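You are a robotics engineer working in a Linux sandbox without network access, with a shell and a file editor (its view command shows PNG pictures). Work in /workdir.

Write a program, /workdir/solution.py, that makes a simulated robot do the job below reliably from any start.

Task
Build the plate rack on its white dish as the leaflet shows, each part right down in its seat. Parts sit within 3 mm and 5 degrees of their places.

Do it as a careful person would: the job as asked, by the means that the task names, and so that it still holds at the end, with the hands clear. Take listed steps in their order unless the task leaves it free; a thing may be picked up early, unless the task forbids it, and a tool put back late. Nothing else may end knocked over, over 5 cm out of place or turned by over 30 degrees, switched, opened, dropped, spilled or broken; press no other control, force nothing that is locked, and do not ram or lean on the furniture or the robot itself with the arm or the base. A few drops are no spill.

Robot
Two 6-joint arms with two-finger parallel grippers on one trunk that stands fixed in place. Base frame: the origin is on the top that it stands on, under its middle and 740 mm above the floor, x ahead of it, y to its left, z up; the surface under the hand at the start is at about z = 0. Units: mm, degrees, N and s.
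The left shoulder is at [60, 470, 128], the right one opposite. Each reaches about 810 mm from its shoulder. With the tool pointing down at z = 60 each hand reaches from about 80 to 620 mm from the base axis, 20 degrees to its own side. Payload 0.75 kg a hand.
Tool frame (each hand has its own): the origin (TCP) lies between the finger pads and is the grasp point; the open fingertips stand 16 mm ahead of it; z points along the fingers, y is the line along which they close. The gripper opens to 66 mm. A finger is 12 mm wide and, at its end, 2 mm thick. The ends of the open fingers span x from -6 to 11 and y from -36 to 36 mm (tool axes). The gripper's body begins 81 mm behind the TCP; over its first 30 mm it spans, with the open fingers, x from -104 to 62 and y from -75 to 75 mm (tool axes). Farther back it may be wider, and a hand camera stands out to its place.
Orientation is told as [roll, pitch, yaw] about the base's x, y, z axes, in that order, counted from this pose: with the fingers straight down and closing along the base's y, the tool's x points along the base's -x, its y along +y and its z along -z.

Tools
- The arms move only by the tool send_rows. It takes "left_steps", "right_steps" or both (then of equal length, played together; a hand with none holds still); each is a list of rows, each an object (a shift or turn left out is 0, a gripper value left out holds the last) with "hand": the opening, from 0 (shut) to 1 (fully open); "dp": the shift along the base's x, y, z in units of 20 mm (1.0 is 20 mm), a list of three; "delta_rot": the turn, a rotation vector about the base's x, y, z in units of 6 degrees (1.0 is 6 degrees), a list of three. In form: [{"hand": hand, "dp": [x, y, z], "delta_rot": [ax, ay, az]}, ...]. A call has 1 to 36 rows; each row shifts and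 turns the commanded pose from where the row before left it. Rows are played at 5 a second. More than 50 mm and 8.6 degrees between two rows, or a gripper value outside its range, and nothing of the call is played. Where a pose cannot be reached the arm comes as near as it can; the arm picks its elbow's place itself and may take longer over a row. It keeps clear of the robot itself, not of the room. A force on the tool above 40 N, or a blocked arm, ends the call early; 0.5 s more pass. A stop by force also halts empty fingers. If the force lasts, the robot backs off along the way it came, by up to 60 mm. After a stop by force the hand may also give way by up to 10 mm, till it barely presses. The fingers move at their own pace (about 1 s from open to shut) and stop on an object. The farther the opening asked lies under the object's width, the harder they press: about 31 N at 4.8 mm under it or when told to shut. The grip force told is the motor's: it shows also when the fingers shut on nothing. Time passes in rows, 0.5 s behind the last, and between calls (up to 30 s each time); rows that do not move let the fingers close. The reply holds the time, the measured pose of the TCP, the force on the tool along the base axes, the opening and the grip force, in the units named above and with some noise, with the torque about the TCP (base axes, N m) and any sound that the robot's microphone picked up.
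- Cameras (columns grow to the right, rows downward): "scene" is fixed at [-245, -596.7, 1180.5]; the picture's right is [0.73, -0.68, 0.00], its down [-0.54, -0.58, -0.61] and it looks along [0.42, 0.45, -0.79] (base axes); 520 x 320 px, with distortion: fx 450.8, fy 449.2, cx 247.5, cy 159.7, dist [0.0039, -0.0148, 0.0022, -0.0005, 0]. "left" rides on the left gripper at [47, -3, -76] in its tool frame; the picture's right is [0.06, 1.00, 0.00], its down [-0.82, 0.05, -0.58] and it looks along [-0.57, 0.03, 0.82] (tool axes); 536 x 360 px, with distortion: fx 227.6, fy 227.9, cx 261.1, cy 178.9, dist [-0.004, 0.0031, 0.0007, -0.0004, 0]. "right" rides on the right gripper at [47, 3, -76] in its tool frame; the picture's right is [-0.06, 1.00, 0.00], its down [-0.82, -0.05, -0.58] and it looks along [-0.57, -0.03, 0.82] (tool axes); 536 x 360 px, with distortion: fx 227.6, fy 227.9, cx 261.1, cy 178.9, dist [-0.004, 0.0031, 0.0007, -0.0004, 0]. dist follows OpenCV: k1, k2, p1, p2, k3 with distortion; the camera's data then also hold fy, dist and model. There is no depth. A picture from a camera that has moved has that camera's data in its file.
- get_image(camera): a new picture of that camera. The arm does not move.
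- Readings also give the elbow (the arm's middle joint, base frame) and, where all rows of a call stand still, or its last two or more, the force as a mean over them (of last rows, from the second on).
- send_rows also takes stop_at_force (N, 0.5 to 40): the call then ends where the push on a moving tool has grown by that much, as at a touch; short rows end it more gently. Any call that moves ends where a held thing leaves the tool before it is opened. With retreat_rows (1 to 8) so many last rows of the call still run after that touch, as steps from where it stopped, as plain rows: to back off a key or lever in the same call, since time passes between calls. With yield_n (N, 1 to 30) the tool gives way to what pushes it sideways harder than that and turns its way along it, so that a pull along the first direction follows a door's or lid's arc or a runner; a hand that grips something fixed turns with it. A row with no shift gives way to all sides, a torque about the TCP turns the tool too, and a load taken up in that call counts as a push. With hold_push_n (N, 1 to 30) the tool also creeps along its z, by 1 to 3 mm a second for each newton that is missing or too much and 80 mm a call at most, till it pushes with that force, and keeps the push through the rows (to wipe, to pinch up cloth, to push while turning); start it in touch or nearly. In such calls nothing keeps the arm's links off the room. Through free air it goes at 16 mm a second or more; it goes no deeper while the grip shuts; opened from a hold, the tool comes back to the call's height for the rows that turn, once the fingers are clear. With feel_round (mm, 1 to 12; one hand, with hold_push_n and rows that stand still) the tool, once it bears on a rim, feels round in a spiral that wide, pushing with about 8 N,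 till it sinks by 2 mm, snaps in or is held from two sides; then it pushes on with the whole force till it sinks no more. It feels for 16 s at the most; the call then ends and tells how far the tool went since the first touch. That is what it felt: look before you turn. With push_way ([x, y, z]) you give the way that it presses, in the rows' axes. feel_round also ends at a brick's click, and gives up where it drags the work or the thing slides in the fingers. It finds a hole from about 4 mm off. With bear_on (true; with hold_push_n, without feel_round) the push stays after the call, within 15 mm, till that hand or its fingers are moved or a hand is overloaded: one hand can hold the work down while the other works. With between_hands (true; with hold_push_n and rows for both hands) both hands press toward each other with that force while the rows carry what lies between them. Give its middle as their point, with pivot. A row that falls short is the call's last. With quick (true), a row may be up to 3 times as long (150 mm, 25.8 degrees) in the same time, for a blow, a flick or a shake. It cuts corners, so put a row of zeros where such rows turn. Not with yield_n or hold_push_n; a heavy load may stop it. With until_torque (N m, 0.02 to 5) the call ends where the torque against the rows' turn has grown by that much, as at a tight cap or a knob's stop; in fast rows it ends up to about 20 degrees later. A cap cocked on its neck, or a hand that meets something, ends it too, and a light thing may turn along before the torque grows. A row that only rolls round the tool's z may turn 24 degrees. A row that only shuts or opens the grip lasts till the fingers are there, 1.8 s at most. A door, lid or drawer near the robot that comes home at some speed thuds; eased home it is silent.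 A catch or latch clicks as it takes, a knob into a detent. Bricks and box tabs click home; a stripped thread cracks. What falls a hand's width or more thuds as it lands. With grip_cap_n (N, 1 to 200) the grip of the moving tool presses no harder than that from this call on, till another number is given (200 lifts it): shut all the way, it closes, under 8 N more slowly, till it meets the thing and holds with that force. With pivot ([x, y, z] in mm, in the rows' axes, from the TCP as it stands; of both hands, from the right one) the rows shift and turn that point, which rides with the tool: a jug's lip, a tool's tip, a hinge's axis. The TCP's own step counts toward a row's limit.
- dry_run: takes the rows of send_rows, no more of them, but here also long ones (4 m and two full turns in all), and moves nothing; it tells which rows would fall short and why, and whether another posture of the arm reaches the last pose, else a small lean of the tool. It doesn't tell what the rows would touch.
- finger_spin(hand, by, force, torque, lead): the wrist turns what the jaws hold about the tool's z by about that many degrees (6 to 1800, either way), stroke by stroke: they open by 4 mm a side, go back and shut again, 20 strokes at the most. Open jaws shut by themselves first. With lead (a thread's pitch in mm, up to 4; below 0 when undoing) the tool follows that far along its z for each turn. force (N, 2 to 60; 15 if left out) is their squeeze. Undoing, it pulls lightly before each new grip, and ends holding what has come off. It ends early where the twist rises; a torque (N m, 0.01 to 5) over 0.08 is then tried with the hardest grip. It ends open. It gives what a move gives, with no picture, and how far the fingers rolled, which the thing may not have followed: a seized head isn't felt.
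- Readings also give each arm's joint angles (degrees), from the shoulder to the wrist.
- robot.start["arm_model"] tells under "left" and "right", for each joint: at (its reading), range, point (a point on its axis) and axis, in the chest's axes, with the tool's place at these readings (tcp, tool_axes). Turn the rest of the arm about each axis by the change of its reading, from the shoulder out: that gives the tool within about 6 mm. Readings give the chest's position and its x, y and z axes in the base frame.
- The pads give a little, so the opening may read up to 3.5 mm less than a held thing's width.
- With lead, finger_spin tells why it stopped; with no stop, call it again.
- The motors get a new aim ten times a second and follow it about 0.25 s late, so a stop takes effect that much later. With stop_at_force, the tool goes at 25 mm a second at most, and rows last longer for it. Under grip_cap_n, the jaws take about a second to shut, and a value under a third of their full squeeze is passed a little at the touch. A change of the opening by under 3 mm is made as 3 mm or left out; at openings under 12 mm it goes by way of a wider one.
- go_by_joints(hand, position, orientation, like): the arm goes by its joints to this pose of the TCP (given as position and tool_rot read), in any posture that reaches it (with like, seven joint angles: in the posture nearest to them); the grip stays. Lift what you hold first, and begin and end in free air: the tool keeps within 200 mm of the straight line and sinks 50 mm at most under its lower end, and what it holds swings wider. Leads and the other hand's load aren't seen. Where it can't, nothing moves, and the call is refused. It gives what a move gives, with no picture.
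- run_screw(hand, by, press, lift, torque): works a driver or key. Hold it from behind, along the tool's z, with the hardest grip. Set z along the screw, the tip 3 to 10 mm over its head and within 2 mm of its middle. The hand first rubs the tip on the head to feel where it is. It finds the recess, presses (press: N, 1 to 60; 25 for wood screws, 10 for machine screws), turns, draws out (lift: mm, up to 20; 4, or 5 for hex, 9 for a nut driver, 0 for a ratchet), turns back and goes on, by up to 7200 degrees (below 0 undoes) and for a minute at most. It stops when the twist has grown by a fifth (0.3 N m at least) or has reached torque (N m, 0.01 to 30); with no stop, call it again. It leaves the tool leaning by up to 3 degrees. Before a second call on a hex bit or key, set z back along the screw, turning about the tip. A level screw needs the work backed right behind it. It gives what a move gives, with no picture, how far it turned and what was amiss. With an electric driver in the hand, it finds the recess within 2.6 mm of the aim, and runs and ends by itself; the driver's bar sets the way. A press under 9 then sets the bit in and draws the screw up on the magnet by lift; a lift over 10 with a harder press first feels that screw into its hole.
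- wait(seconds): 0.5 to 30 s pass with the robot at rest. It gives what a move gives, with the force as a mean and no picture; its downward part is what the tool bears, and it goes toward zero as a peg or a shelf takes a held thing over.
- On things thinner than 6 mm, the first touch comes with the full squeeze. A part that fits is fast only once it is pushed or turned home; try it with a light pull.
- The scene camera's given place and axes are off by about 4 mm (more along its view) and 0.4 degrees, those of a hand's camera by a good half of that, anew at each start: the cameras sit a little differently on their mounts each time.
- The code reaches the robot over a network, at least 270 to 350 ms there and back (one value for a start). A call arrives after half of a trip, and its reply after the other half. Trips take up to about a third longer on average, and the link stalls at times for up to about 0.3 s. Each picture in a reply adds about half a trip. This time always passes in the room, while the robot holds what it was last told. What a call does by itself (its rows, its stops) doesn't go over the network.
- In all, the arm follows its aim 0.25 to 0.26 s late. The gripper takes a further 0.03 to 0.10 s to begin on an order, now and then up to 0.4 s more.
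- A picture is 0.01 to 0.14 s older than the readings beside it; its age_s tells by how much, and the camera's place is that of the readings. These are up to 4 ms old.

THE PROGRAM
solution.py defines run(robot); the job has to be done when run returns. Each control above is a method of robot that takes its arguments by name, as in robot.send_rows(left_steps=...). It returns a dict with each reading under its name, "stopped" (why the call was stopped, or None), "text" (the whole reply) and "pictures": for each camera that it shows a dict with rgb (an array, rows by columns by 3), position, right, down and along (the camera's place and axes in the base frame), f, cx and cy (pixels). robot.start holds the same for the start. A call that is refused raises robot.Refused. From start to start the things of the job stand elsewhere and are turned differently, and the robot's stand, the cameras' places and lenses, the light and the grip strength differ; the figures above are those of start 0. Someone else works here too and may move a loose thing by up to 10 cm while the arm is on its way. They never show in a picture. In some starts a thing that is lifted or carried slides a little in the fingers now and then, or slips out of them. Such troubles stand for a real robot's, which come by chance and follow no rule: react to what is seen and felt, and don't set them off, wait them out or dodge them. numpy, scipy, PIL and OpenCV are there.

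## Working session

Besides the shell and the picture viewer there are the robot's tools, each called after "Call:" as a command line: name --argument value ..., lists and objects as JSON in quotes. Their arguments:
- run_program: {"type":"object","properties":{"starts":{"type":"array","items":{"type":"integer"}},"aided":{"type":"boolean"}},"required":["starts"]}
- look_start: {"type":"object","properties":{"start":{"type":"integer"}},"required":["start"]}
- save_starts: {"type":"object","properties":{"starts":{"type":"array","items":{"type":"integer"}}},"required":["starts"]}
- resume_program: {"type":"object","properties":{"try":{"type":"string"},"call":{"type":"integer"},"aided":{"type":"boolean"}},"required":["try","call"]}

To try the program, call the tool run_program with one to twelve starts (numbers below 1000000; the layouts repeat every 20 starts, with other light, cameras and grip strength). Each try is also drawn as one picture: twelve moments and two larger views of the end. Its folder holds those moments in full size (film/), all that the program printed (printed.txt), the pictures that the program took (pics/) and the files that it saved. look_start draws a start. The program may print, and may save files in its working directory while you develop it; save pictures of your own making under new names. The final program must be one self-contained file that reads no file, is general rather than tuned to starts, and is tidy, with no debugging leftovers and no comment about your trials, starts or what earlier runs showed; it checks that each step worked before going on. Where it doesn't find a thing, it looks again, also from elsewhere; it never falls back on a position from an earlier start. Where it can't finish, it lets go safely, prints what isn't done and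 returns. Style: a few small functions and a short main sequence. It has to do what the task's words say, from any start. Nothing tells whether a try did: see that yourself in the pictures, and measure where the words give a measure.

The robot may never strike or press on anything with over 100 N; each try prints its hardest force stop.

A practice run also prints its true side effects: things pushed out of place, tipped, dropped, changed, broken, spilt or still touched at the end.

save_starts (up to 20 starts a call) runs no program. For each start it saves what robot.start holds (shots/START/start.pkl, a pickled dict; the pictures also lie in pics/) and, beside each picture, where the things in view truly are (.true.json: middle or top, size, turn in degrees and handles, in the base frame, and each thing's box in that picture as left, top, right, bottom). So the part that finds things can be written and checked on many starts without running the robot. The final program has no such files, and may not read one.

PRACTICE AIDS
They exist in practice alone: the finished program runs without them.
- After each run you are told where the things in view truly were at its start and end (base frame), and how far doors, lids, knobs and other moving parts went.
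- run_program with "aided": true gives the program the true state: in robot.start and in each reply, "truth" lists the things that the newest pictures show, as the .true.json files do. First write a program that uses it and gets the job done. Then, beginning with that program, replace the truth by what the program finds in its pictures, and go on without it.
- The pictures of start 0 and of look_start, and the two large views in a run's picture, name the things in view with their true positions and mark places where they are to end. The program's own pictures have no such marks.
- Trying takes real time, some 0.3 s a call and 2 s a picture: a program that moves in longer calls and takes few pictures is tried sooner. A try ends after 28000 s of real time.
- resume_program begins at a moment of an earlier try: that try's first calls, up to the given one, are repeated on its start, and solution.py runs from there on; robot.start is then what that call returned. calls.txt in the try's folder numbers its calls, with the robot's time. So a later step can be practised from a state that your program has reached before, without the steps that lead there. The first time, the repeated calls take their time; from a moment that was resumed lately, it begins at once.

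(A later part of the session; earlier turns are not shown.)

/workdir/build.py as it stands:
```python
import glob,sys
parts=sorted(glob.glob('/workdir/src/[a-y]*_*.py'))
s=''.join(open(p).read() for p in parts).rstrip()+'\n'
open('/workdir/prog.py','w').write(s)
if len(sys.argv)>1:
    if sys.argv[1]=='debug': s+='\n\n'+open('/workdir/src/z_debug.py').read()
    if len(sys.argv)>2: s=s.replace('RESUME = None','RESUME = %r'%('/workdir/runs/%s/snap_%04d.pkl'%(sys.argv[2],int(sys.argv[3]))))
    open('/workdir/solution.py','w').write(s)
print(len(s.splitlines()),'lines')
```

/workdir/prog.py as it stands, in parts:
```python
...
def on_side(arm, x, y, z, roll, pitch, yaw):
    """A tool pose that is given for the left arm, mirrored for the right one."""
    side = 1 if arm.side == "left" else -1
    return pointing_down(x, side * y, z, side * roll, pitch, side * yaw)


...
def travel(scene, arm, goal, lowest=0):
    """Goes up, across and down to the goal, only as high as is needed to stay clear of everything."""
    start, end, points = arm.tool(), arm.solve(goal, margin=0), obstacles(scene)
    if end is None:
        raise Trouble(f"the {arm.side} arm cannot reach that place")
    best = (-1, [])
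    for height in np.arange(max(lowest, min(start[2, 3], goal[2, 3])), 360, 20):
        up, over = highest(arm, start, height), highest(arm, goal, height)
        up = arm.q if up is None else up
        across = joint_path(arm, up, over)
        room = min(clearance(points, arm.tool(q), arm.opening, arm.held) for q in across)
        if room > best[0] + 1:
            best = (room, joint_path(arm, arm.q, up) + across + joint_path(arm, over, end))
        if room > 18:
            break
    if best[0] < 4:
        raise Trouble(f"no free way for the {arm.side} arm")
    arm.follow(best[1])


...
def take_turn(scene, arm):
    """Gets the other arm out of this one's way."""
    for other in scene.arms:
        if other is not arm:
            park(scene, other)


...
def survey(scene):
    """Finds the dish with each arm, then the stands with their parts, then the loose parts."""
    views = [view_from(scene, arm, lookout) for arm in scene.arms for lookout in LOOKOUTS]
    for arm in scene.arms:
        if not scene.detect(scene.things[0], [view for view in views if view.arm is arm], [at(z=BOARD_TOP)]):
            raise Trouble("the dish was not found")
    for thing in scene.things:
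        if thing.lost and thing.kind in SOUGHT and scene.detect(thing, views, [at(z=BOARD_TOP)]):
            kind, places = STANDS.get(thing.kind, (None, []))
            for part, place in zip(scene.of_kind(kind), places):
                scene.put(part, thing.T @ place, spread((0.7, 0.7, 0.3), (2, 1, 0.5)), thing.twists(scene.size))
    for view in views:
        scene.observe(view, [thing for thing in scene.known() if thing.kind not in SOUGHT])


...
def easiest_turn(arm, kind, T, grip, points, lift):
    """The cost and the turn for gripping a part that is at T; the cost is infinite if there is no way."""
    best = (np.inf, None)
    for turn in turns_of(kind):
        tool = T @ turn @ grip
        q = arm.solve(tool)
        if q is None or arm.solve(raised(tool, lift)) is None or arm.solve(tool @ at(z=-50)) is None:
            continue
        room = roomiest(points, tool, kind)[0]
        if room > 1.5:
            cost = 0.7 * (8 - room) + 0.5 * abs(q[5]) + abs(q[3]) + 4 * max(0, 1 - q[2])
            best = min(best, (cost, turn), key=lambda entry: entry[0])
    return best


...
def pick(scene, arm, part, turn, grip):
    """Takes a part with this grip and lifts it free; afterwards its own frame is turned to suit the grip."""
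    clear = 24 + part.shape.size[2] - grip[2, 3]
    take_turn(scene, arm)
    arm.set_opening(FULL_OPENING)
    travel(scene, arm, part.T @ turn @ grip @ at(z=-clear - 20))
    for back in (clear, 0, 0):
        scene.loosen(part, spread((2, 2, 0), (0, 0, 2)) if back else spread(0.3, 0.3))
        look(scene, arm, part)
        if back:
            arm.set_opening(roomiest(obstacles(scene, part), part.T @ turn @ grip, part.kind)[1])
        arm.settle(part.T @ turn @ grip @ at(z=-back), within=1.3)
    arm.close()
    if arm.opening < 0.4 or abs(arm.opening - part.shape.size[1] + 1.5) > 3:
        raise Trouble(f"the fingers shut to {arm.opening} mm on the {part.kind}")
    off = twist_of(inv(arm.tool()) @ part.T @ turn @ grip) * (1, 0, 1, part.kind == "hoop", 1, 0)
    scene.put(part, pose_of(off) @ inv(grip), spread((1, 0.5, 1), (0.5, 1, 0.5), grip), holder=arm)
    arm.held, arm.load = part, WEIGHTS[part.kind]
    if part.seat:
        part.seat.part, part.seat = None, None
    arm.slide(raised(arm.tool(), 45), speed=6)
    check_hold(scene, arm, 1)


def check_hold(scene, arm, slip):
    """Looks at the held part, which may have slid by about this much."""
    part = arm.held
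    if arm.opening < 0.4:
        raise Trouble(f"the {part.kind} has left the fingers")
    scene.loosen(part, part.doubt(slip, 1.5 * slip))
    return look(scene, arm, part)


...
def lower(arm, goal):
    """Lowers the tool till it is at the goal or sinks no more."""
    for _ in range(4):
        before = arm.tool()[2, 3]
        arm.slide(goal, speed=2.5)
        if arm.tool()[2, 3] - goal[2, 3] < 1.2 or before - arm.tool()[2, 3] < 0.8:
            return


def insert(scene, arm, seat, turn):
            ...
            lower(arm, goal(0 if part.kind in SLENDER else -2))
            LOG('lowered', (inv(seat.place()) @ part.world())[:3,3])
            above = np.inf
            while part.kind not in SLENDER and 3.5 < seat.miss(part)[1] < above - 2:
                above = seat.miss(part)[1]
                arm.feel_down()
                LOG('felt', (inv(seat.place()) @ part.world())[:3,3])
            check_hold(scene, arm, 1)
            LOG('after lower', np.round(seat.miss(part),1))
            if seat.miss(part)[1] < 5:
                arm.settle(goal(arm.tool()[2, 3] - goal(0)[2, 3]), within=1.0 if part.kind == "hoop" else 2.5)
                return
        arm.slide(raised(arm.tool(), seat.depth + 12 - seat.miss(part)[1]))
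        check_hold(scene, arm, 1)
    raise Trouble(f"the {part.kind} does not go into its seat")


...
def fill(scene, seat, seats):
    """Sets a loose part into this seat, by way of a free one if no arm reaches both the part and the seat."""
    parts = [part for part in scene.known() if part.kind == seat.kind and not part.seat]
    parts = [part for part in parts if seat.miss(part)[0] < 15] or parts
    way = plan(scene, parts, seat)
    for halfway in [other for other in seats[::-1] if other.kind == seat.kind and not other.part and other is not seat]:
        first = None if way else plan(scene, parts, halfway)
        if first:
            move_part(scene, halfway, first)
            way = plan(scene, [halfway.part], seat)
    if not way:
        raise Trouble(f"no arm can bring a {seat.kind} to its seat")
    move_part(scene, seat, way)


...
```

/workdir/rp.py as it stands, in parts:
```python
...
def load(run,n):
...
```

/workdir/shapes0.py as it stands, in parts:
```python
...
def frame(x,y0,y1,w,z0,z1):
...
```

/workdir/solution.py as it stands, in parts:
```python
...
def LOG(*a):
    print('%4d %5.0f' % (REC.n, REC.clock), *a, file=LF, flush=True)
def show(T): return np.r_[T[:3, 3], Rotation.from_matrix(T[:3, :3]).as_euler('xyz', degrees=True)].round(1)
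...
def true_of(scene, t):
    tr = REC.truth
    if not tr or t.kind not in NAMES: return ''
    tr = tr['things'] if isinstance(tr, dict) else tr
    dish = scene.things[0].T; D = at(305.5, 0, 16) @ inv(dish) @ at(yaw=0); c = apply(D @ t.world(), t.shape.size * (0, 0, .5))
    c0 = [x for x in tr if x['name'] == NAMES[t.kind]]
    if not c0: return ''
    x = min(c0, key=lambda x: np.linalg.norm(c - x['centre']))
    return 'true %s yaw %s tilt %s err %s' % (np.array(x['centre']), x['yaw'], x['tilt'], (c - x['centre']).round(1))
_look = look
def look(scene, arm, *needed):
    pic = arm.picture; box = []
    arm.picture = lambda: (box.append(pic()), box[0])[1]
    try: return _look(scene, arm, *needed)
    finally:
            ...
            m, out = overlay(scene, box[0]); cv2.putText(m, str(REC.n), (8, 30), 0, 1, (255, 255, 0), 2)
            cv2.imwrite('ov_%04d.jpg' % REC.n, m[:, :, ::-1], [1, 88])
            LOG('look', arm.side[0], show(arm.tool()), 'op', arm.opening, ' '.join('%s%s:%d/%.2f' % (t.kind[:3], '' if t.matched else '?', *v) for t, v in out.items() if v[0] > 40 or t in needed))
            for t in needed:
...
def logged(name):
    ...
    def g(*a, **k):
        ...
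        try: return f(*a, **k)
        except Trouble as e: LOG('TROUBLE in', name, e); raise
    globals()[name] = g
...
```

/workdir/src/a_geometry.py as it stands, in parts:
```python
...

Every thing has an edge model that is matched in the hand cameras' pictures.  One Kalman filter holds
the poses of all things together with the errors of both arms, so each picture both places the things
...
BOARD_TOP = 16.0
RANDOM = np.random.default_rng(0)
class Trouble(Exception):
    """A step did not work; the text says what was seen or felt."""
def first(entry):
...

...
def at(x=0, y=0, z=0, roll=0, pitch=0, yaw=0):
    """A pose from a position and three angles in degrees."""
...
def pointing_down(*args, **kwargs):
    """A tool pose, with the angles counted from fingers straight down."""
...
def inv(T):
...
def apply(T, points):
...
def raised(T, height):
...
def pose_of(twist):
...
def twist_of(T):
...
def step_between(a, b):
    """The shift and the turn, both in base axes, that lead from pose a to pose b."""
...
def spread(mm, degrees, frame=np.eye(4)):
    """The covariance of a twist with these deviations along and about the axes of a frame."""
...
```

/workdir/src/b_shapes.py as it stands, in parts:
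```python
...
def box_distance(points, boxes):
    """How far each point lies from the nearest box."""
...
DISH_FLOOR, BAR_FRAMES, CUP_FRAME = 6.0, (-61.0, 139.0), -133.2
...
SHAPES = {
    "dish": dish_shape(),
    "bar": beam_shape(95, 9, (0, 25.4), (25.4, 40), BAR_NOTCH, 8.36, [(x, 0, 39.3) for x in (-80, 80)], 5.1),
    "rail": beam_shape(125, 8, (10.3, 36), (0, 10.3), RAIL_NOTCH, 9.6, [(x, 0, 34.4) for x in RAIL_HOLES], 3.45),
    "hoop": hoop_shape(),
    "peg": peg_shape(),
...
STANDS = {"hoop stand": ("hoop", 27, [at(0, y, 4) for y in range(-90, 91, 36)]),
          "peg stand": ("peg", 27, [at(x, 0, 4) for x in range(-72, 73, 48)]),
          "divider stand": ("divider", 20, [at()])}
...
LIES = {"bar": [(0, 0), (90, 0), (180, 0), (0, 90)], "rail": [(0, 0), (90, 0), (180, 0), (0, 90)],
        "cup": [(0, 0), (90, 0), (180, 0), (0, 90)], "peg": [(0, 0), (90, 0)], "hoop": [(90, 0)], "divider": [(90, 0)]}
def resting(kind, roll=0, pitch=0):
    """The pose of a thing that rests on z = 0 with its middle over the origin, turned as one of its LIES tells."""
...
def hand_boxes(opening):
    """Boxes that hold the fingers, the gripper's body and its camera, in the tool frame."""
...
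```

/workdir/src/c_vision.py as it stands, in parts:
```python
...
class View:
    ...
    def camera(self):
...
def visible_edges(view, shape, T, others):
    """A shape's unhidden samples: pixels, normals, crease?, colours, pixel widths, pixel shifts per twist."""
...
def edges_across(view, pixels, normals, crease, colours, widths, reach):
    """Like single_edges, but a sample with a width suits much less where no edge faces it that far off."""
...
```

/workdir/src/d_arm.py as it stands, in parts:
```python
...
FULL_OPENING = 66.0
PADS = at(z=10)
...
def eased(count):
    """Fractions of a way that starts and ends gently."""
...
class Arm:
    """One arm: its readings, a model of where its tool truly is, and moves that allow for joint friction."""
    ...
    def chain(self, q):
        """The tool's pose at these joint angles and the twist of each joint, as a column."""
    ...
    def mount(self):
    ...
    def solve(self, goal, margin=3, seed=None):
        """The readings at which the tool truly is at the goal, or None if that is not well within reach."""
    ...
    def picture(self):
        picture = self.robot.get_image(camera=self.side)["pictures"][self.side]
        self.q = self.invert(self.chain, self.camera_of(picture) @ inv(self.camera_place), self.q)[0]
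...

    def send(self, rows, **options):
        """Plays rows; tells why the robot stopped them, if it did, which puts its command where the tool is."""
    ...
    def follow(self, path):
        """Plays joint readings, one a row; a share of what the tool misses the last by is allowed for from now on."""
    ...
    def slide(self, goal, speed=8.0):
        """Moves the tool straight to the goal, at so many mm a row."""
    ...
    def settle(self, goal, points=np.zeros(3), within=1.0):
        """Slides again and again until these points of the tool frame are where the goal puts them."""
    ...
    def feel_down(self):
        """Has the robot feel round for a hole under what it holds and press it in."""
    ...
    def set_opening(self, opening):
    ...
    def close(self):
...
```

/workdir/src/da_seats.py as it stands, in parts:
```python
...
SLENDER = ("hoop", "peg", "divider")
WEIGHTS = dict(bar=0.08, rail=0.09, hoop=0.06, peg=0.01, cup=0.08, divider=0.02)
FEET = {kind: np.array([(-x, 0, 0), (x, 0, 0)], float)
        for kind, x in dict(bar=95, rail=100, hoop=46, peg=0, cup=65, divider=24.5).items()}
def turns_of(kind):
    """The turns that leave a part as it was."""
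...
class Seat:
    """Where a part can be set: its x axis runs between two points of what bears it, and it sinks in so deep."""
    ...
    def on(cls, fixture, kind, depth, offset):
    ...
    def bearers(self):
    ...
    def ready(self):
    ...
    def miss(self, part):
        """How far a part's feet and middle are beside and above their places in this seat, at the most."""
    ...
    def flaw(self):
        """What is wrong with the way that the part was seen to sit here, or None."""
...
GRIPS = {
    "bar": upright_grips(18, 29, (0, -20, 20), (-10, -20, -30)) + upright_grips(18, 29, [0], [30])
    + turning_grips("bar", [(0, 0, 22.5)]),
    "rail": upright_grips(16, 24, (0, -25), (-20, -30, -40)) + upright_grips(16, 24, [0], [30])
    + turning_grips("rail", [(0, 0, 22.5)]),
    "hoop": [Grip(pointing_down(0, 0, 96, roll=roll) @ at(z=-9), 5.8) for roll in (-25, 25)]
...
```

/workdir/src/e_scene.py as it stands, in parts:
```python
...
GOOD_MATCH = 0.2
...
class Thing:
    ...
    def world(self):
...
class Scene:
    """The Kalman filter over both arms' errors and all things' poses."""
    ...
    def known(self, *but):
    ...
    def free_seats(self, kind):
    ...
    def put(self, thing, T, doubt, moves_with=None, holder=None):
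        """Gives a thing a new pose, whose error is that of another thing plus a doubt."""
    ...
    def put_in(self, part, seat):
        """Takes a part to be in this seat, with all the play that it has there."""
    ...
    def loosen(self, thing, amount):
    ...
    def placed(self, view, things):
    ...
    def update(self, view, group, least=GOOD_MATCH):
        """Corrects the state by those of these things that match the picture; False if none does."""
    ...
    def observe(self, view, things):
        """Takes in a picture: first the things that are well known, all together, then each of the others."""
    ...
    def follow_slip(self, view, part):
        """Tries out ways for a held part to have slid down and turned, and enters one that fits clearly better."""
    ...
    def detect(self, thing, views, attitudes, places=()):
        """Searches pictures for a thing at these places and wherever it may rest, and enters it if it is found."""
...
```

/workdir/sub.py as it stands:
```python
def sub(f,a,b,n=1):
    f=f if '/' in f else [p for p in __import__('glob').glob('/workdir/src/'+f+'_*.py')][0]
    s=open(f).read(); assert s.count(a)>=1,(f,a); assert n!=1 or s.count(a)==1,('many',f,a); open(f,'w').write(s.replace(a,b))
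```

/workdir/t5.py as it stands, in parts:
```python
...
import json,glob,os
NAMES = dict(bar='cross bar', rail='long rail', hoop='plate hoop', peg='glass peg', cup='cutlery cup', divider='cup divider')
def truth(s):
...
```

```bash
cd /workdir && export OMP_NUM_THREADS=1; cat > src/f_moves.py <<'E'
# ---------------------------------------------------------------- moving about and looking

PARKED = (200, 400, 280, 0, 10, 0)
LOOKOUTS = [(300, 100, 220, 0, 20, 0), (280, 320, 240, 0, 18, 0), (470, 320, 220, 0, 20, 0),
            (470, 160, 175, 0, 0, -90), (470, 400, 220, 0, 10, -90), (290, 420, 230, 0, 15, -90)]
RACK_LOOKOUTS = [(300, 100, 220, 0, 20, 0), (270, 10, 220, 0, 15, 0)]


def on_board(x, y):
    """Whether points of the dish's frame are over the board that it stands on."""
    return (abs(x - 40) <= 160) & (abs(y) <= 430)


def furniture_points():
    """Points on the leaning leaflet, and 5 mm under the tops of dish, board and table, in the dish's frame."""
    x, y = np.mgrid[-250:381:10, -600:601:10].reshape(2, -1)
    outside = np.maximum(abs(x) - 105, abs(y) - 175)
    tops = np.select([outside < 0, outside < 10, on_board(x, y)], [DISH_FLOOR, 14, 0], -BOARD_TOP)
    along, up = np.mgrid[-210:221:10, -16:320:10].reshape(2, -1)
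    return np.vstack([np.c_[x, y, tops - 5], np.c_[229 + 0.6 * up, along, up]])


FURNITURE = furniture_points()


def obstacles(scene, *but):
    """Points on the furniture and on all things, also on those that were not where they had last been seen."""
    things = [thing for thing in scene.things if not thing.holder and thing not in (scene.dish, *but)]
    return np.vstack([apply(scene.dish.T, FURNITURE)] + [apply(thing.T, thing.shape.edges[::2, :3]) for thing in things])


def clearance(points, tool, opening, held=None):
    """How near the points come to the hand at this pose and to what it holds; 30 if all are farther off."""
    nearest = 30.0
    for T, boxes in [(tool, hand_boxes(opening))] + ([(tool @ held.T, held.shape.boxes)] if held else []):
        local = apply(inv(T), points)
        near = ((local > boxes[:, :, 0].min(axis=0) - 30) & (local < boxes[:, :, 1].max(axis=0) + 30)).all(axis=1)
        nearest = min(nearest, box_distance(local[near], boxes).min(initial=30))
    return nearest


def joint_path(arm, *stops):
    """Readings from each stop to the next, one a row, at an easy pace."""
    path = []
    for a, b in zip(stops, stops[1:]):
        step = step_between(arm.chain(a)[0], arm.chain(b)[0])
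        rows = max(np.linalg.norm(step[:3]) / 24, np.degrees(np.linalg.norm(step[3:])) / 5,
                   np.degrees(np.abs(b - a).max()) / 5)
        path += [a + part * (b - a) for part in eased(int(rows) + 3)] if rows > 0.05 else [b]
    return path


def lifted(arm, q, height):
    """The readings for the tool straight above where it is at q: at this height, or as near as the arm can go."""
    T = arm.tool(q)
    solutions = (arm.solve(raised(T, lift), 0, q) for lift in np.arange(height - T[2, 3], 0, -15))
    return next((higher for higher in solutions if higher is not None), q)


def travel(scene, arm, goal, lowest=0):
    """Goes up, across and down to the goal, only as high as is needed to stay clear of everything."""
    end, points, best = arm.solve(goal, margin=0), obstacles(scene), (-1, [])
    if end is None:
        raise Trouble(f"the {arm.side} arm cannot reach that place")
    for height in np.arange(max(lowest, min(arm.tool()[2, 3], goal[2, 3])), 400, 20):
        stops = [lifted(arm, arm.q, height), lifted(arm, end, height)]
        if arm.tool(sum(stops) / 2)[2, 3] < height - 30:
            stops.insert(1, lifted(arm, sum(stops) / 2, height))
        room = min(clearance(points, arm.tool(q), arm.opening, arm.held) for q in joint_path(arm, *stops))
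        if room > best[0] + 1:
            best = (room, stops)
        if room > 20:
            break
    LOG('  travel room', round(best[0]), 'height', round(height), len(best[1]))
    if best[0] < 4:
        raise Trouble(f"there is no free way for the {arm.side} arm")
    arm.follow(joint_path(arm, arm.q, *best[1], end))


def on_side(arm, x, y, z, roll, pitch, yaw):
    """A tool pose that is given for the left arm, mirrored for the right one."""
    side = 1 if arm.side == "left" else -1
    return pointing_down(x, side * y, z, side * roll, pitch, side * yaw)


def park(scene, arm):
    goal = on_side(arm, *PARKED)
    if np.linalg.norm(arm.tool()[:3, 3] - goal[:3, 3]) > 60:
        travel(scene, arm, goal, 200)


def make_way(scene, arm):
    """Gets the other arm out of this one's way."""
    for other in scene.arms:
        if other is not arm:
            park(scene, other)


def lookouts(arms, places):
    return [(arm, on_side(arm, *place)) for arm in arms for place in places]


def views_from(scene, spots):
    """Takes in a picture from each of these (arm, tool pose) that is free and within reach."""
    views = []
    for arm, goal in spots:
        if arm.solve(goal, margin=0) is not None and clearance(obstacles(scene), goal, FULL_OPENING) > 20:
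            make_way(scene, arm)
            travel(scene, arm, goal, 190)
            views.append(arm.picture())
            scene.observe(views[-1], scene.known())
    return views


def find(scene, thing, views=(), arms=()):
    """Searches these pictures for a thing, then new ones from other places, the nearest to its last place first."""
    spots = [(arm, at(*RANDOM.uniform(-20, 20, 2)) @ goal) for arm, goal in lookouts(arms or scene.arms, LOOKOUTS)]
    spots.sort(key=lambda spot: np.linalg.norm((spot[1] - thing.T)[:2, 3]))
    places = [thing.T] + [seat.place() for seat in scene.seats(thing.kind) if not seat.part]
    lies = [raised(resting(thing.kind, *lie), z) for lie in LIES.get(thing.kind, []) for z in (BOARD_TOP, 0)]
    while not (scene.detect(thing, views, lies[:1] or [at(z=BOARD_TOP)], places) or scene.detect(thing, views, lies[1:])):
        if not spots:
            raise Trouble(f"the {thing.kind} is not found")
        views, spots = views_from(scene, spots[:4]), spots[4:]


def survey(scene):
    """Finds the dish with each arm, then the stands with their parts, then the loose parts."""
    views = views_from(scene, lookouts(scene.arms, LOOKOUTS))
    for arm in scene.arms:
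        find(scene, scene.dish, [view for view in views if view.arm is arm], [arm])
    for thing in scene.things:
        if thing.lost:
            find(scene, thing, views)
        kind, depth, places = STANDS.get(thing.kind, (None, 0, []))
        for part, place in zip([part for part in scene.things if part.kind == kind], places):
            scene.stands.append(Seat.on(thing, kind, depth, place))
            scene.put_in(part, scene.stands[-1])
    for view in views:
        scene.observe(view, [seat.part for seat in scene.stands])


def look(scene, arm, part, shift):
    """Takes in a picture, which has to show a part that may have shifted by about this much."""
    if part.holder and arm.opening < EMPTY:
        raise Trouble(f"the {part.kind} has left the fingers")
    view = arm.picture()
    if part.holder:
        scene.follow_slip(view, part)
    scene.loosen(part, shift)
    scene.observe(view, scene.known())
    if not part.matched:
        scene.loosen(part, 5)
        if not scene.update(view, [part], 1.2 * GOOD_MATCH):
            if not part.holder:
                part.lose()
            raise Trouble(f"the {part.kind} is not seen where it should be")


E
cat > src/g_skills.py <<'E'
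# ---------------------------------------------------------------- choosing a move

Move = namedtuple("Move", "arm part take_turn grip seat set_turn")


def withdrawal(shape, in_hand):
    """How far the tool has to go back for its fingertips to be clear of a part that is at this pose in it."""
    points = apply(in_hand, shape.edges[:, :3])
    return 28 - points[abs(points[:, 0]) < 20, 2].min(initial=10)


def roomiest(points, tool, width):
    """The most room that the fingers can have round this width and among these points, and the opening for it."""
    return max((min((opening - width) / 2, *(clearance(points, tool @ at(z=-back), opening) for back in (0, 20))),
                opening) for opening in np.minimum(width + np.array([16, 12, 8]), FULL_OPENING))


def easiest_turn(arm, kind, T, grip, points, lift):
    """The cost and the turn for gripping a part that is at T; the cost is infinite if there is no way."""
    best, back = (np.inf, None), at(z=-withdrawal(SHAPES[kind], inv(grip.tool)) - 20)
    for turn in turns_of(kind):
        tool = T @ turn @ grip.tool
        q = arm.solve(tool) if tool[2, 2] < -0.42 else None
        if q is not None and all(arm.solve(away, seed=q) is not None for away in (raised(tool, lift), tool @ back)):
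            room = roomiest(points, tool, grip.width)[0]
            if room > 1.5:
                best = min(best, (0.7 * (8 - room) + 0.5 * abs(q[5]) + abs(q[3]) + 4 * max(0, 1 - q[2]), turn), key=first)
    return best


def plan(scene, parts, seat, source=None):
    """The easiest move that brings one of these parts from its place, or from a source seat, into the seat."""
    best, kind = (np.inf, None), seat.kind
    for (rank, grip), arm in product(enumerate(GRIPS[kind]), scene.arms):
        cost = 0.5 * rank + seat.setbacks * RANDOM.random()
        if cost < best[0]:
            set_cost, set_turn = easiest_turn(arm, kind, seat.place(), grip, obstacles(scene, *parts), seat.depth + 25)
            for part in parts if cost + set_cost < best[0] else []:
                T = source.place() if source else part.T
                take_cost, take_turn = easiest_turn(arm, kind, T, grip, obstacles(scene, part), LIFT)
                best = min(best, (cost + set_cost + take_cost, Move(arm, part, take_turn, grip, seat, set_turn)), key=first)
    return best[1]


def rests(scene, kind):
    """Free places on the board where a block can be stood, upright or on its end, for a new grip."""
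    shape, points = SHAPES[kind], apply(inv(scene.dish.T), obstacles(scene))
    for _ in range(0 if kind in SLENDER else 1000):
        T = at(*RANDOM.uniform((-100, -400), (180, 400)), yaw=RANDOM.uniform(0, 180)) @ resting(kind, 0, RANDOM.choice([0, 90]))
        if (on_board(*apply(T, shape.edges[:, :3]).T[:2]).all()
                and box_distance(apply(inv(T), points[points[:, 2] > 0]), shape.boxes).min() > 45):
            yield Seat.on(scene.dish, kind, 0, T)


def next_move(scene, seat):
    """A move into this seat; or, if no arm has one, to a halfway place from where one of them will."""
    done = scene.rack[:scene.rack.index(seat)]
    parts = [part for part in scene.known() if part.kind == seat.kind and part.seat not in done]
    parts = [part for part in parts if not part.seat and np.linalg.norm((part.T - seat.place())[:2, 3]) < 70] or parts
    move = plan(scene, parts, seat)
    if move:
        return move
    free = [other for other in scene.seats(seat.kind)[::-1] if not other.part and other is not seat]
    for halfway in free + list(islice(rests(scene, seat.kind), 50)):
        move = plan(scene, parts, halfway)
        if move and plan(scene, [move.part], seat, halfway):
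            return move
    raise Trouble(f"no arm can bring a {seat.kind} to its seat")


# ---------------------------------------------------------------- taking and setting parts

LIFT = 48
NUDGES = [(0, 0), (0, 0), (0, 1.2), (0, -1.2), (1.2, 0), (-1.2, 0)]


def approach(scene, move):
    """Brings the open fingers round a part, by sight."""
    arm, part, hold = move.arm, move.part, move.take_turn @ move.grip.tool
    clear = withdrawal(part.shape, inv(hold))
    make_way(scene, arm)
    arm.set_opening(FULL_OPENING)
    travel(scene, arm, part.T @ hold @ at(z=-clear - 20))
    look(scene, arm, part, 2)
    arm.move = move
    arm.set_opening(roomiest(obstacles(scene, part), part.T @ hold, move.grip.width)[1])
    for back in (clear, 0):
        arm.settle(part.T @ hold @ at(z=-back), within=1.3)
        look(scene, arm, part, 0.3)
    arm.settle(part.T @ hold, within=1.3)


def grasp(scene, move):
    """Shuts the fingers on a part, whose own frame is then turned to suit the grip, and notes where it was."""
    arm, part, grip = move.arm, move.part, move.grip
    arm.close()
    if arm.opening < EMPTY or abs(arm.opening - grip.width + 1.5) > 3:
        raise Trouble(f"the fingers shut to {arm.opening} mm on the {part.kind}")
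    misses = [(seat.depth, *seat.miss(part)) for seat in scene.seats(part.kind)]
    sunk = max([0] + [depth - above for depth, beside, above in misses if beside < 8])
    arm.origin = Seat.on(scene.dish, part.kind, sunk, inv(scene.dish.T) @ part.T @ move.take_turn)
    off = twist_of(inv(arm.tool()) @ part.T @ move.take_turn @ grip.tool) * (1, 0, 1, part.kind == "hoop", 1, 0)
    part.unseat()
    scene.put(part, pose_of(off) @ inv(grip.tool), spread((1, 0.5, 1), (0.5, 1, 0.5), grip.tool), holder=arm)
    arm.held, arm.load = part, WEIGHTS[part.kind]


def lift(scene, arm):
    """Lifts the held part free and checks that it is still held well."""
    part = arm.held
    arm.slide(raised(arm.tool(), max(LIFT, arm.origin.depth + 20)), speed=6)
    look(scene, arm, part, 1)
    slip = twist_of(inv(PADS) @ part.T @ arm.move.grip.tool @ PADS)
    if np.linalg.norm(slip[:3]) > 10 or np.linalg.norm(slip[3:]) > np.radians(12):
        raise Trouble(f"the {part.kind} has slipped in the fingers")


def over(seat, turn, part, height, nudge=(0, 0)):
    """The tool pose that holds a part this high over its seat."""
    return at(*nudge, height) @ seat.place() @ turn @ inv(part.T)


def lower(arm, goal):
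    """Lowers the tool till it is at the goal or sinks no more."""
    for _ in range(4):
        before = arm.tool()[2, 3]
        arm.slide(goal, speed=2.5)
        if arm.tool()[2, 3] - goal[2, 3] < 1.2 or before - arm.tool()[2, 3] < 0.8:
            return


def thread_in(scene, arm, seat, turn, nudge):
    """Lowers a slender part all the way, but only once its feet are seen to have entered."""
    part = arm.held
    arm.slide(over(seat, turn, part, seat.depth - 11, nudge), speed=2.5)
    look(scene, arm, part, 0.5)
    LOG('entered', np.round(seat.miss(part), 1), seat.depth)
    if seat.miss(part)[1] < seat.depth - 4:
        lower(arm, over(seat, turn, part, 0))


def press_in(arm, seat, turn):
    """Lowers a block, and feels for the way in as long as that gets it deeper."""
    part, above = arm.held, np.inf
    lower(arm, over(seat, turn, part, -2))
    while seat.depth and 3.5 < seat.miss(part)[1] < above - 2:
        above = seat.miss(part)[1]
        arm.feel_down()
        LOG('felt', np.round(seat.miss(part), 1))


def insert(scene, arm, seat, turn):
    """Brings the held part over a seat, lines it up by sight and lowers it in."""
    part = arm.held
    travel(scene, arm, over(seat, turn, part, seat.depth + 22))
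    look(scene, arm, part, 1)
    if clearance(obstacles(scene), over(seat, turn, part, 0), arm.opening) < 0.5:
        raise Trouble(f"the {part.kind} is held so that the hand has no room at its seat")
    for nudge in NUDGES:
        for height in (12, 5):
            arm.settle(over(seat, turn, part, seat.depth + height, nudge), apply(part.T, FEET[part.kind]))
            look(scene, arm, part, 0.2)
        arm.settle(over(seat, turn, part, seat.depth + 5, nudge), apply(part.T, FEET[part.kind]))
        if part.kind in SLENDER and seat.depth > 11:
            thread_in(scene, arm, seat, turn, nudge)
        else:
            press_in(arm, seat, turn)
        look(scene, arm, part, 1)
        LOG('after lower', np.round(seat.miss(part), 1))
        if seat.miss(part)[1] < 5:
            return
        arm.slide(raised(arm.tool(), max(5, seat.depth + 12 - seat.miss(part)[1])))
        look(scene, arm, part, 1)
    raise Trouble(f"the {part.kind} does not go into its seat")


def let_go(scene, arm):
    """Opens the fingers as far as there is room, and backs away."""
    part, width = arm.move.part, arm.move.grip.width
    if arm.held:
        scene.put(part, part.world(), spread(1, 1), part)
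    arm.held, arm.load, arm.move = None, 0.0, None
    arm.set_opening(roomiest(obstacles(scene, part), arm.tool(), width)[1])
    arm.slide(arm.tool() @ at(z=-withdrawal(part.shape, inv(arm.tool()) @ part.T) - 20))
    arm.set_opening(FULL_OPENING)


def carry_out(scene, move):
    """Takes a part, sets it upright in its seat, lets go and looks whether it sits well."""
    arm, part, seat = move.arm, move.part, move.seat
    approach(scene, move)
    beside, above = seat.miss(part)
    grasp(scene, move)
    if beside > 6 or above > 3:
        lift(scene, arm)
        insert(scene, arm, seat, move.set_turn)
    seated = over(seat, move.set_turn, part, 0)
    arm.settle(raised(seated, arm.tool()[2, 3] - seated[2, 3]), within=1.0 if part.kind == "hoop" else 2.5)
    let_go(scene, arm)
    scene.put_in(part, seat)
    look(scene, arm, part, 0)
    seat.check()


def free_hand(scene, arm):
    """After a setback: puts back what is still held, or else lowers it till it touches, and lets go."""
    part = arm.move.part
    if arm.held:
        arm.close()
        try:
            if arm.opening >= EMPTY:
                insert(scene, arm, arm.origin, at())
        except Trouble:
            if arm.opening >= EMPTY:
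                arm.touch_down(280, 4, 12)
    fell = arm.held and arm.opening < EMPTY
    try:
        let_go(scene, arm)
    finally:
        part.lose()
        part.T = OUT_OF_THE_WAY @ part.T if fell else part.T


# ---------------------------------------------------------------- the job

THINGS = ["dish", *STANDS, "cup", "divider"] + ["rail", "bar"] * 2 + ["hoop"] * 6 + ["peg"] * 4


def recover(scene):
    """Frees the hands, and looks for all parts whose place is no longer known."""
    for arm in scene.arms:
        if arm.move:
            free_hand(scene, arm)
    for thing in scene.things:
        if thing.lost:
            find(scene, thing)


def fill(scene, seat):
    """Makes moves till the seat has its part, trying anew after each setback."""
    for _ in range(10 - seat.setbacks):
        if seat.part:
            return
        try:
            recover(scene)
            carry_out(scene, next_move(scene, seat))
        except Trouble as trouble:
            print(f"Setback: {trouble}.")
            seat.setbacks += 1
    if not seat.part:
        raise Trouble(f"a {seat.kind} could not be set")


def inspect(scene):
    """Looks the rack over from both sides, and frees each seat whose slender part no longer sits well."""
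    seats = [seat for seat in scene.rack if seat.part and seat.kind in SLENDER]
    for seat in seats:
        scene.put_in(seat.part, seat)
    views_from(scene, lookouts(scene.arms, RACK_LOOKOUTS))
    for seat in seats:
        try:
            seat.check()
        except Trouble as trouble:
            print(f"Setback: {trouble}.")
            seat.setbacks += 1


def build(scene):
    """Fills the seats in the leaflet's order, with an inspection after each kind of slender part."""
    for kind in SLENDER:
        last = max(k for k, seat in enumerate(scene.rack) if seat.kind == kind)
        while not all(seat.part for seat in scene.rack[:last + 1]):
            for seat in scene.rack[:last + 1]:
                fill(scene, seat)
            inspect(scene)


def finish(scene):
    """Frees the hands, moves them clear and tells what isn't done."""
    for arm in sorted(scene.arms, key=lambda arm: not arm.move):
        try:
            if arm.move:
                free_hand(scene, arm)
            park(scene, arm)
        except Trouble as trouble:
            print(f"The {arm.side} arm is not parked: {trouble}.")
    missing = [seat.kind for seat in scene.rack if not seat.part]
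    print("Not set: " + ", ".join(missing) + "." if missing else "The rack is built.")


def LOG(*a):
    pass


def run(robot):
    scene = Scene(robot, THINGS)
    try:
        survey(scene)
        build(scene)
    except (Trouble, robot.Refused) as trouble:
        print(f"Giving up: {trouble}.")
    finish(scene)
E
python - <<'E'
from sub import sub
sub('d','FULL_OPENING = 66.0\n','FULL_OPENING, EMPTY = 66.0, 0.5\n')
sub('d','''        self.error, self.load, self.held = np.zeros((6, 6)), 0.0, None
''','''        self.error, self.load = np.zeros((6, 6)), 0.0
        self.move, self.held, self.origin = None, None, None
''')
sub('d','''            self.send([{"dp": [0, 0, -0.07]}] * 25, stop_at_force=2)
''','''            self.touch_down(35, 1.4, 2)

    def touch_down(self, depth, step, force):
        """Goes down by this depth at the most, so many mm a row, till it meets this force."""
        rows = [{"dp": [0, 0, -step / 20]}] * round(depth / step)
        self.command = raised(self.command, -step * len(rows))
        self.send(rows, stop_at_force=force)
''')
sub('da','''    def flaw(self):
        """What is wrong with the way that the part was seen to sit here, or None."""
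        beside, above = self.miss(self.part)
        LOG('  flaw?', self.kind, round(beside, 1), round(above, 1), self.part.hits)
        if not self.part.hits:
            return f"the {self.kind} is not seen in its seat"
        if beside > min(3.0, 2.2 + 0.3 * self.setbacks) or above > 3:
            return f"the {self.kind} is {beside:.1f} mm beside and {above:.1f} mm above its seat"
        return None


def unseat(part):
    if part.seat:
        part.seat.part, part.seat = None, None
''','''    def check(self):
        """Frees the seat and raises Trouble unless its part has been seen to sit well."""
        part, (beside, above) = self.part, self.miss(self.part)
        LOG('  check', self.kind, round(beside, 1), round(above, 1), self.part.hits)
        if not part.hits or beside > min(3.0, 2.2 + 0.3 * self.setbacks) or above > 3:
            part.unseat()
            raise Trouble(f"the {self.kind} is {beside:.1f} mm beside and {above:.1f} mm above its seat" if part.hits
                          else f"the {self.kind} is not seen in its seat")
''')
sub('e','FIXTURES = ["dish", *STANDS]\n','FIXTURES = ["dish", *STANDS]\nOUT_OF_THE_WAY = at(z=-1000)\n')
sub('e','= at(300), None, None, True','= OUT_OF_THE_WAY @ at(300), None, None, True')
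sub('e','''        if self.seat:
            return spread(amount / 4''','''        if self.kind in SLENDER and self.T[2, 2] > 0.9:
            return spread(amount / 4''')
sub('e','''            self.T = self.T @ pose_of(change)
''','''            self.T = self.T @ pose_of(change)

    def unseat(self):
        if self.seat:
            self.seat.part, self.seat = None, None

    def lose(self):
        self.unseat()
        self.lost = True
''')
sub('e','''    def free_seats(self, kind):
        return [seat for seat in self.stands + self.rack if seat.kind == kind and seat.ready() and not seat.part]''','''    def seats(self, kind):
        return [seat for seat in self.stands + self.rack if seat.kind == kind and None not in seat.bearers()]''')
sub('da','''    def ready(self):
        return None not in self.bearers()

''','')
sub('e','''[(0, *guess) for guess in product(places, views)]''','''[(0, T, view) for T, view in product(places, views) if T[2, 3] > -20]''')
E
cat > src/z_debug.py <<'E'
import pickle, traceback, time, os, sys, json
np.set_printoptions(suppress=True, linewidth=220, precision=1)
class Rec:
    def __init__(s, robot): s.r = robot; s.start = robot.start; s.Refused = robot.Refused; s.n = 0; s.log = []; s.truth = robot.start.get('truth'); s.clock = 0
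    def __getattr__(s, name):
        f = getattr(s.r, name)
        def g(**kw):
            out = f(**kw); s.n += 1
            o = {k: v for k, v in out.items() if k not in ('pictures', 'text')}
            o['pictures'] = {c: {k: v for k, v in p.items() if k != 'rgb'} for c, p in out.get('pictures', {}).items()}
            if out.get('stopped') or 'sound' in out.get('text', '') or 'heard' in out.get('text', ''): LOG('!!', out.get('stopped'), [l for l in out['text'].splitlines() if 'sound' in l or 'heard' in l])
            s.log.append((name, kw, o)); s.clock = out.get('clock', s.clock)
            if name == 'get_image': s.truth = out.get('truth')
            return out
        return g
    def __reduce__(s): return (dict, ())
import types
_m = types.ModuleType('prog'); sys.modules['prog'] = _m
for _c in (Scene, Thing, Arm, Shape, Seat, View, Grip, Move): _c.__module__ = 'prog'; setattr(_m, _c.__name__, _c)
REC = None; LF = None; DS = []
def LOG(*a):
    print('%4d %5.0f' % (REC.n, REC.clock), *[show(x) if getattr(x, 'shape', 0) == (4, 4) else x for x in a], file=LF, flush=True)
def show(T): return np.r_[T[:3, 3], Rotation.from_matrix(T[:3, :3]).as_euler('xyz', degrees=True)].round(1)
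def overlay(scene, view, s=2):
    m = cv2.resize(np.clip(view.image ** .8 * 230, 0, 255).astype(np.uint8), None, fx=s, fy=s, interpolation=cv2.INTER_CUBIC)
    C = inv(view.camera()); placed = {t: (t.shape, C @ t.world()) for t in scene.known()}; out = {}
    for t in placed:
        e = visible_edges(view, *placed[t], [p for k, p in placed.items() if k is not t])
        if len(e[0]) < 1: continue
        off, su = edges_across(view, *e[:5], 3); q = (su * np.exp(-.5 * (off / .8) ** 2)).max(1); out[t] = (len(q), q.mean())
        for (u, w), c in zip(e[0], q): cv2.circle(m, (int((u + .5) * s), int((w + .5) * s)), 1, (0, 255, 0) if c > .2 else (255, 0, 255), -1)
    return m, out
NAMES = dict(bar='cross bar', rail='long rail', hoop='plate hoop', peg='glass peg', cup='cutlery cup', divider='cup divider')
def true_of(scene, t):
    tr = REC.truth
    if not tr or t.kind not in NAMES: return ''
    tr = tr['things'] if isinstance(tr, dict) else tr
    D = at(305.5, 0, 16) @ inv(scene.dish.T); c = apply(D @ t.world(), t.shape.size * (0, 0, .5))
    c0 = [x for x in tr if x['name'] == NAMES[t.kind]]
    if not c0: return ''
    x = min(c0, key=lambda x: np.linalg.norm(c - x['centre']))
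    return 'true %s yaw %s tilt %s err %s' % (np.array(x['centre']), x['yaw'], x['tilt'], (c - x['centre']).round(1))
LAST = []
_picture = Arm.picture
def _pic(arm): LAST[:] = [_picture(arm)]; return LAST[0]
Arm.picture = _pic
def report(scene, part=None):
    v = LAST.pop(); arm = v.arm
    m, out = overlay(scene, v); cv2.putText(m, str(REC.n), (8, 30), 0, 1, (255, 255, 0), 2)
    cv2.imwrite('ov_%04d.jpg' % REC.n, m[:, :, ::-1], [1, 88])
    LOG('look', arm.side[0], show(arm.tool()), 'op', arm.opening, ' '.join('%s%s:%d/%.2f' % (t.kind[:3], '' if t.matched else '?', *x) for t, x in out.items() if x[0] > 40 or t is part))
    if part: LOG('    ', part.kind, 'held' if part.holder else '', show(part.T), 'dish:', show(inv(scene.dish.T) @ part.world()), true_of(scene, part))
    DS.append(dict(n=REC.n, lens={k: x for k, x in v.lens.items() if k != 'rgb'}, side=arm.side, opening=arm.opening, tool=arm.tool(), mount=arm.mount(), white=arm.white,
                   things=[(t.kind, t.world(), t.holder is arm, t is part, t.matched) for t in scene.known()], truth=REC.truth))
_look = look
def look(scene, arm, part, shift):
    LAST.clear()
    try: return _look(scene, arm, part, shift)
    finally:
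        if LAST: report(scene, part)
_views_from = views_from
def views_from(scene, spots):
    out = []
    for spot in spots:
        LAST.clear(); out += _views_from(scene, [spot])
        if LAST and not scene.dish.lost: report(scene)
    return out
def logged(name):
    f = globals()[name]
    def g(*a, **k):
        LOG('>', name)
        try: return f(*a, **k)
        except Trouble as e: LOG('TROUBLE in', name, e); raise
    globals()[name] = g
for _n in ('approach', 'grasp', 'lift', 'insert', 'let_go', 'free_hand', 'find', 'inspect', 'next_move'): logged(_n)
_carry_out = carry_out
def carry_out(scene, move):
    LOG('=== move', move.seat.kind, scene.rack.index(move.seat) if move.seat in scene.rack else show(move.seat.place()), move.arm.side, 'grip', [g is move.grip for g in GRIPS[move.seat.kind]].index(True))
    try: return _carry_out(scene, move)
    except Trouble as e: LOG('SETBACK', e); raise
_recover = recover
def recover(scene):
    if not any(a.move for a in scene.arms): pickle.dump(scene, open('snap_%04d.pkl' % REC.n, 'wb'))
    return _recover(scene)
_run = run
RESUME = None
def run(robot):
    global REC, LF
    REC = Rec(robot); LF = open('log.txt', 'w'); t0 = time.process_time()
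    try:
        if RESUME:
            scene = pickle.load(open(RESUME, 'rb')); REC.n = int(RESUME[-8:-4])
            for a in scene.arms: a.robot = REC
            for t in scene.things: t.shape = SHAPES[t.kind]
            try: build(scene)
            except Trouble as e: print('Giving up', e)
            finish(scene)
        else: _run(REC)
    except Exception as e:
        LOG(traceback.format_exc()); print('EXC', REC.n, repr(e))
    finally:
        pickle.dump(REC.log, open('rec.pkl', 'wb')); pickle.dump(DS, open('ds.pkl', 'wb')); print('calls', REC.n, 'clock', REC.clock, 'cpu', round(time.process_time() - t0))
E
python build.py; cat t_det.py | head -30
```

```text
1490 lines
from viz import *
import prog
import pickle,sys,time,types
def setup(s):
    L=pickle.load(open(f'runs/008_start{s}/log.pkl','rb'))
    robot=types.SimpleNamespace(start=L[0])
    KINDS=["dish","hoop stand","peg stand","cup","rail","rail","bar","bar","divider stand"]+["hoop"]*6+["peg"]*4+["divider"]
    sc=Scene(robot,KINDS);A=dict(zip(('left','right'),sc.arms));views=[]
    for e in L[1:]:
        a=A[e['side']];a.q=e['q'];a.opening=e['opening'];views.append(View(e['pic'],a))
    return sc,[v for k,v in enumerate(views) if k%9 in (0,1,2,3,4,5)]
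if __name__=='__main__':
  sc,views=setup(int(sys.argv[1]))

  for t in sc.things[:9]:
    DBG.clear();t0=time.time();ok=sc.detect(t,views,[at(z=16)]);print(t.kind,ok,ok and show(t.T),t.hits,round(time.time()-t0,1))
    for s0,m,v,c,T,i in DBG[:int(sys.argv[2])]: print('    v%d %.2f merit %.2f q %.2f n%d'%(i,s0,m,v,c),show(T).round().astype(int))
    if ok and t.kind in STANDS:
        k,P=STANDS[t.kind]
        for p,T in zip(sc.of_kind(k),P): sc.put(p,t.T@T,spread(.7,2.5),t.twists(sc.size))
```

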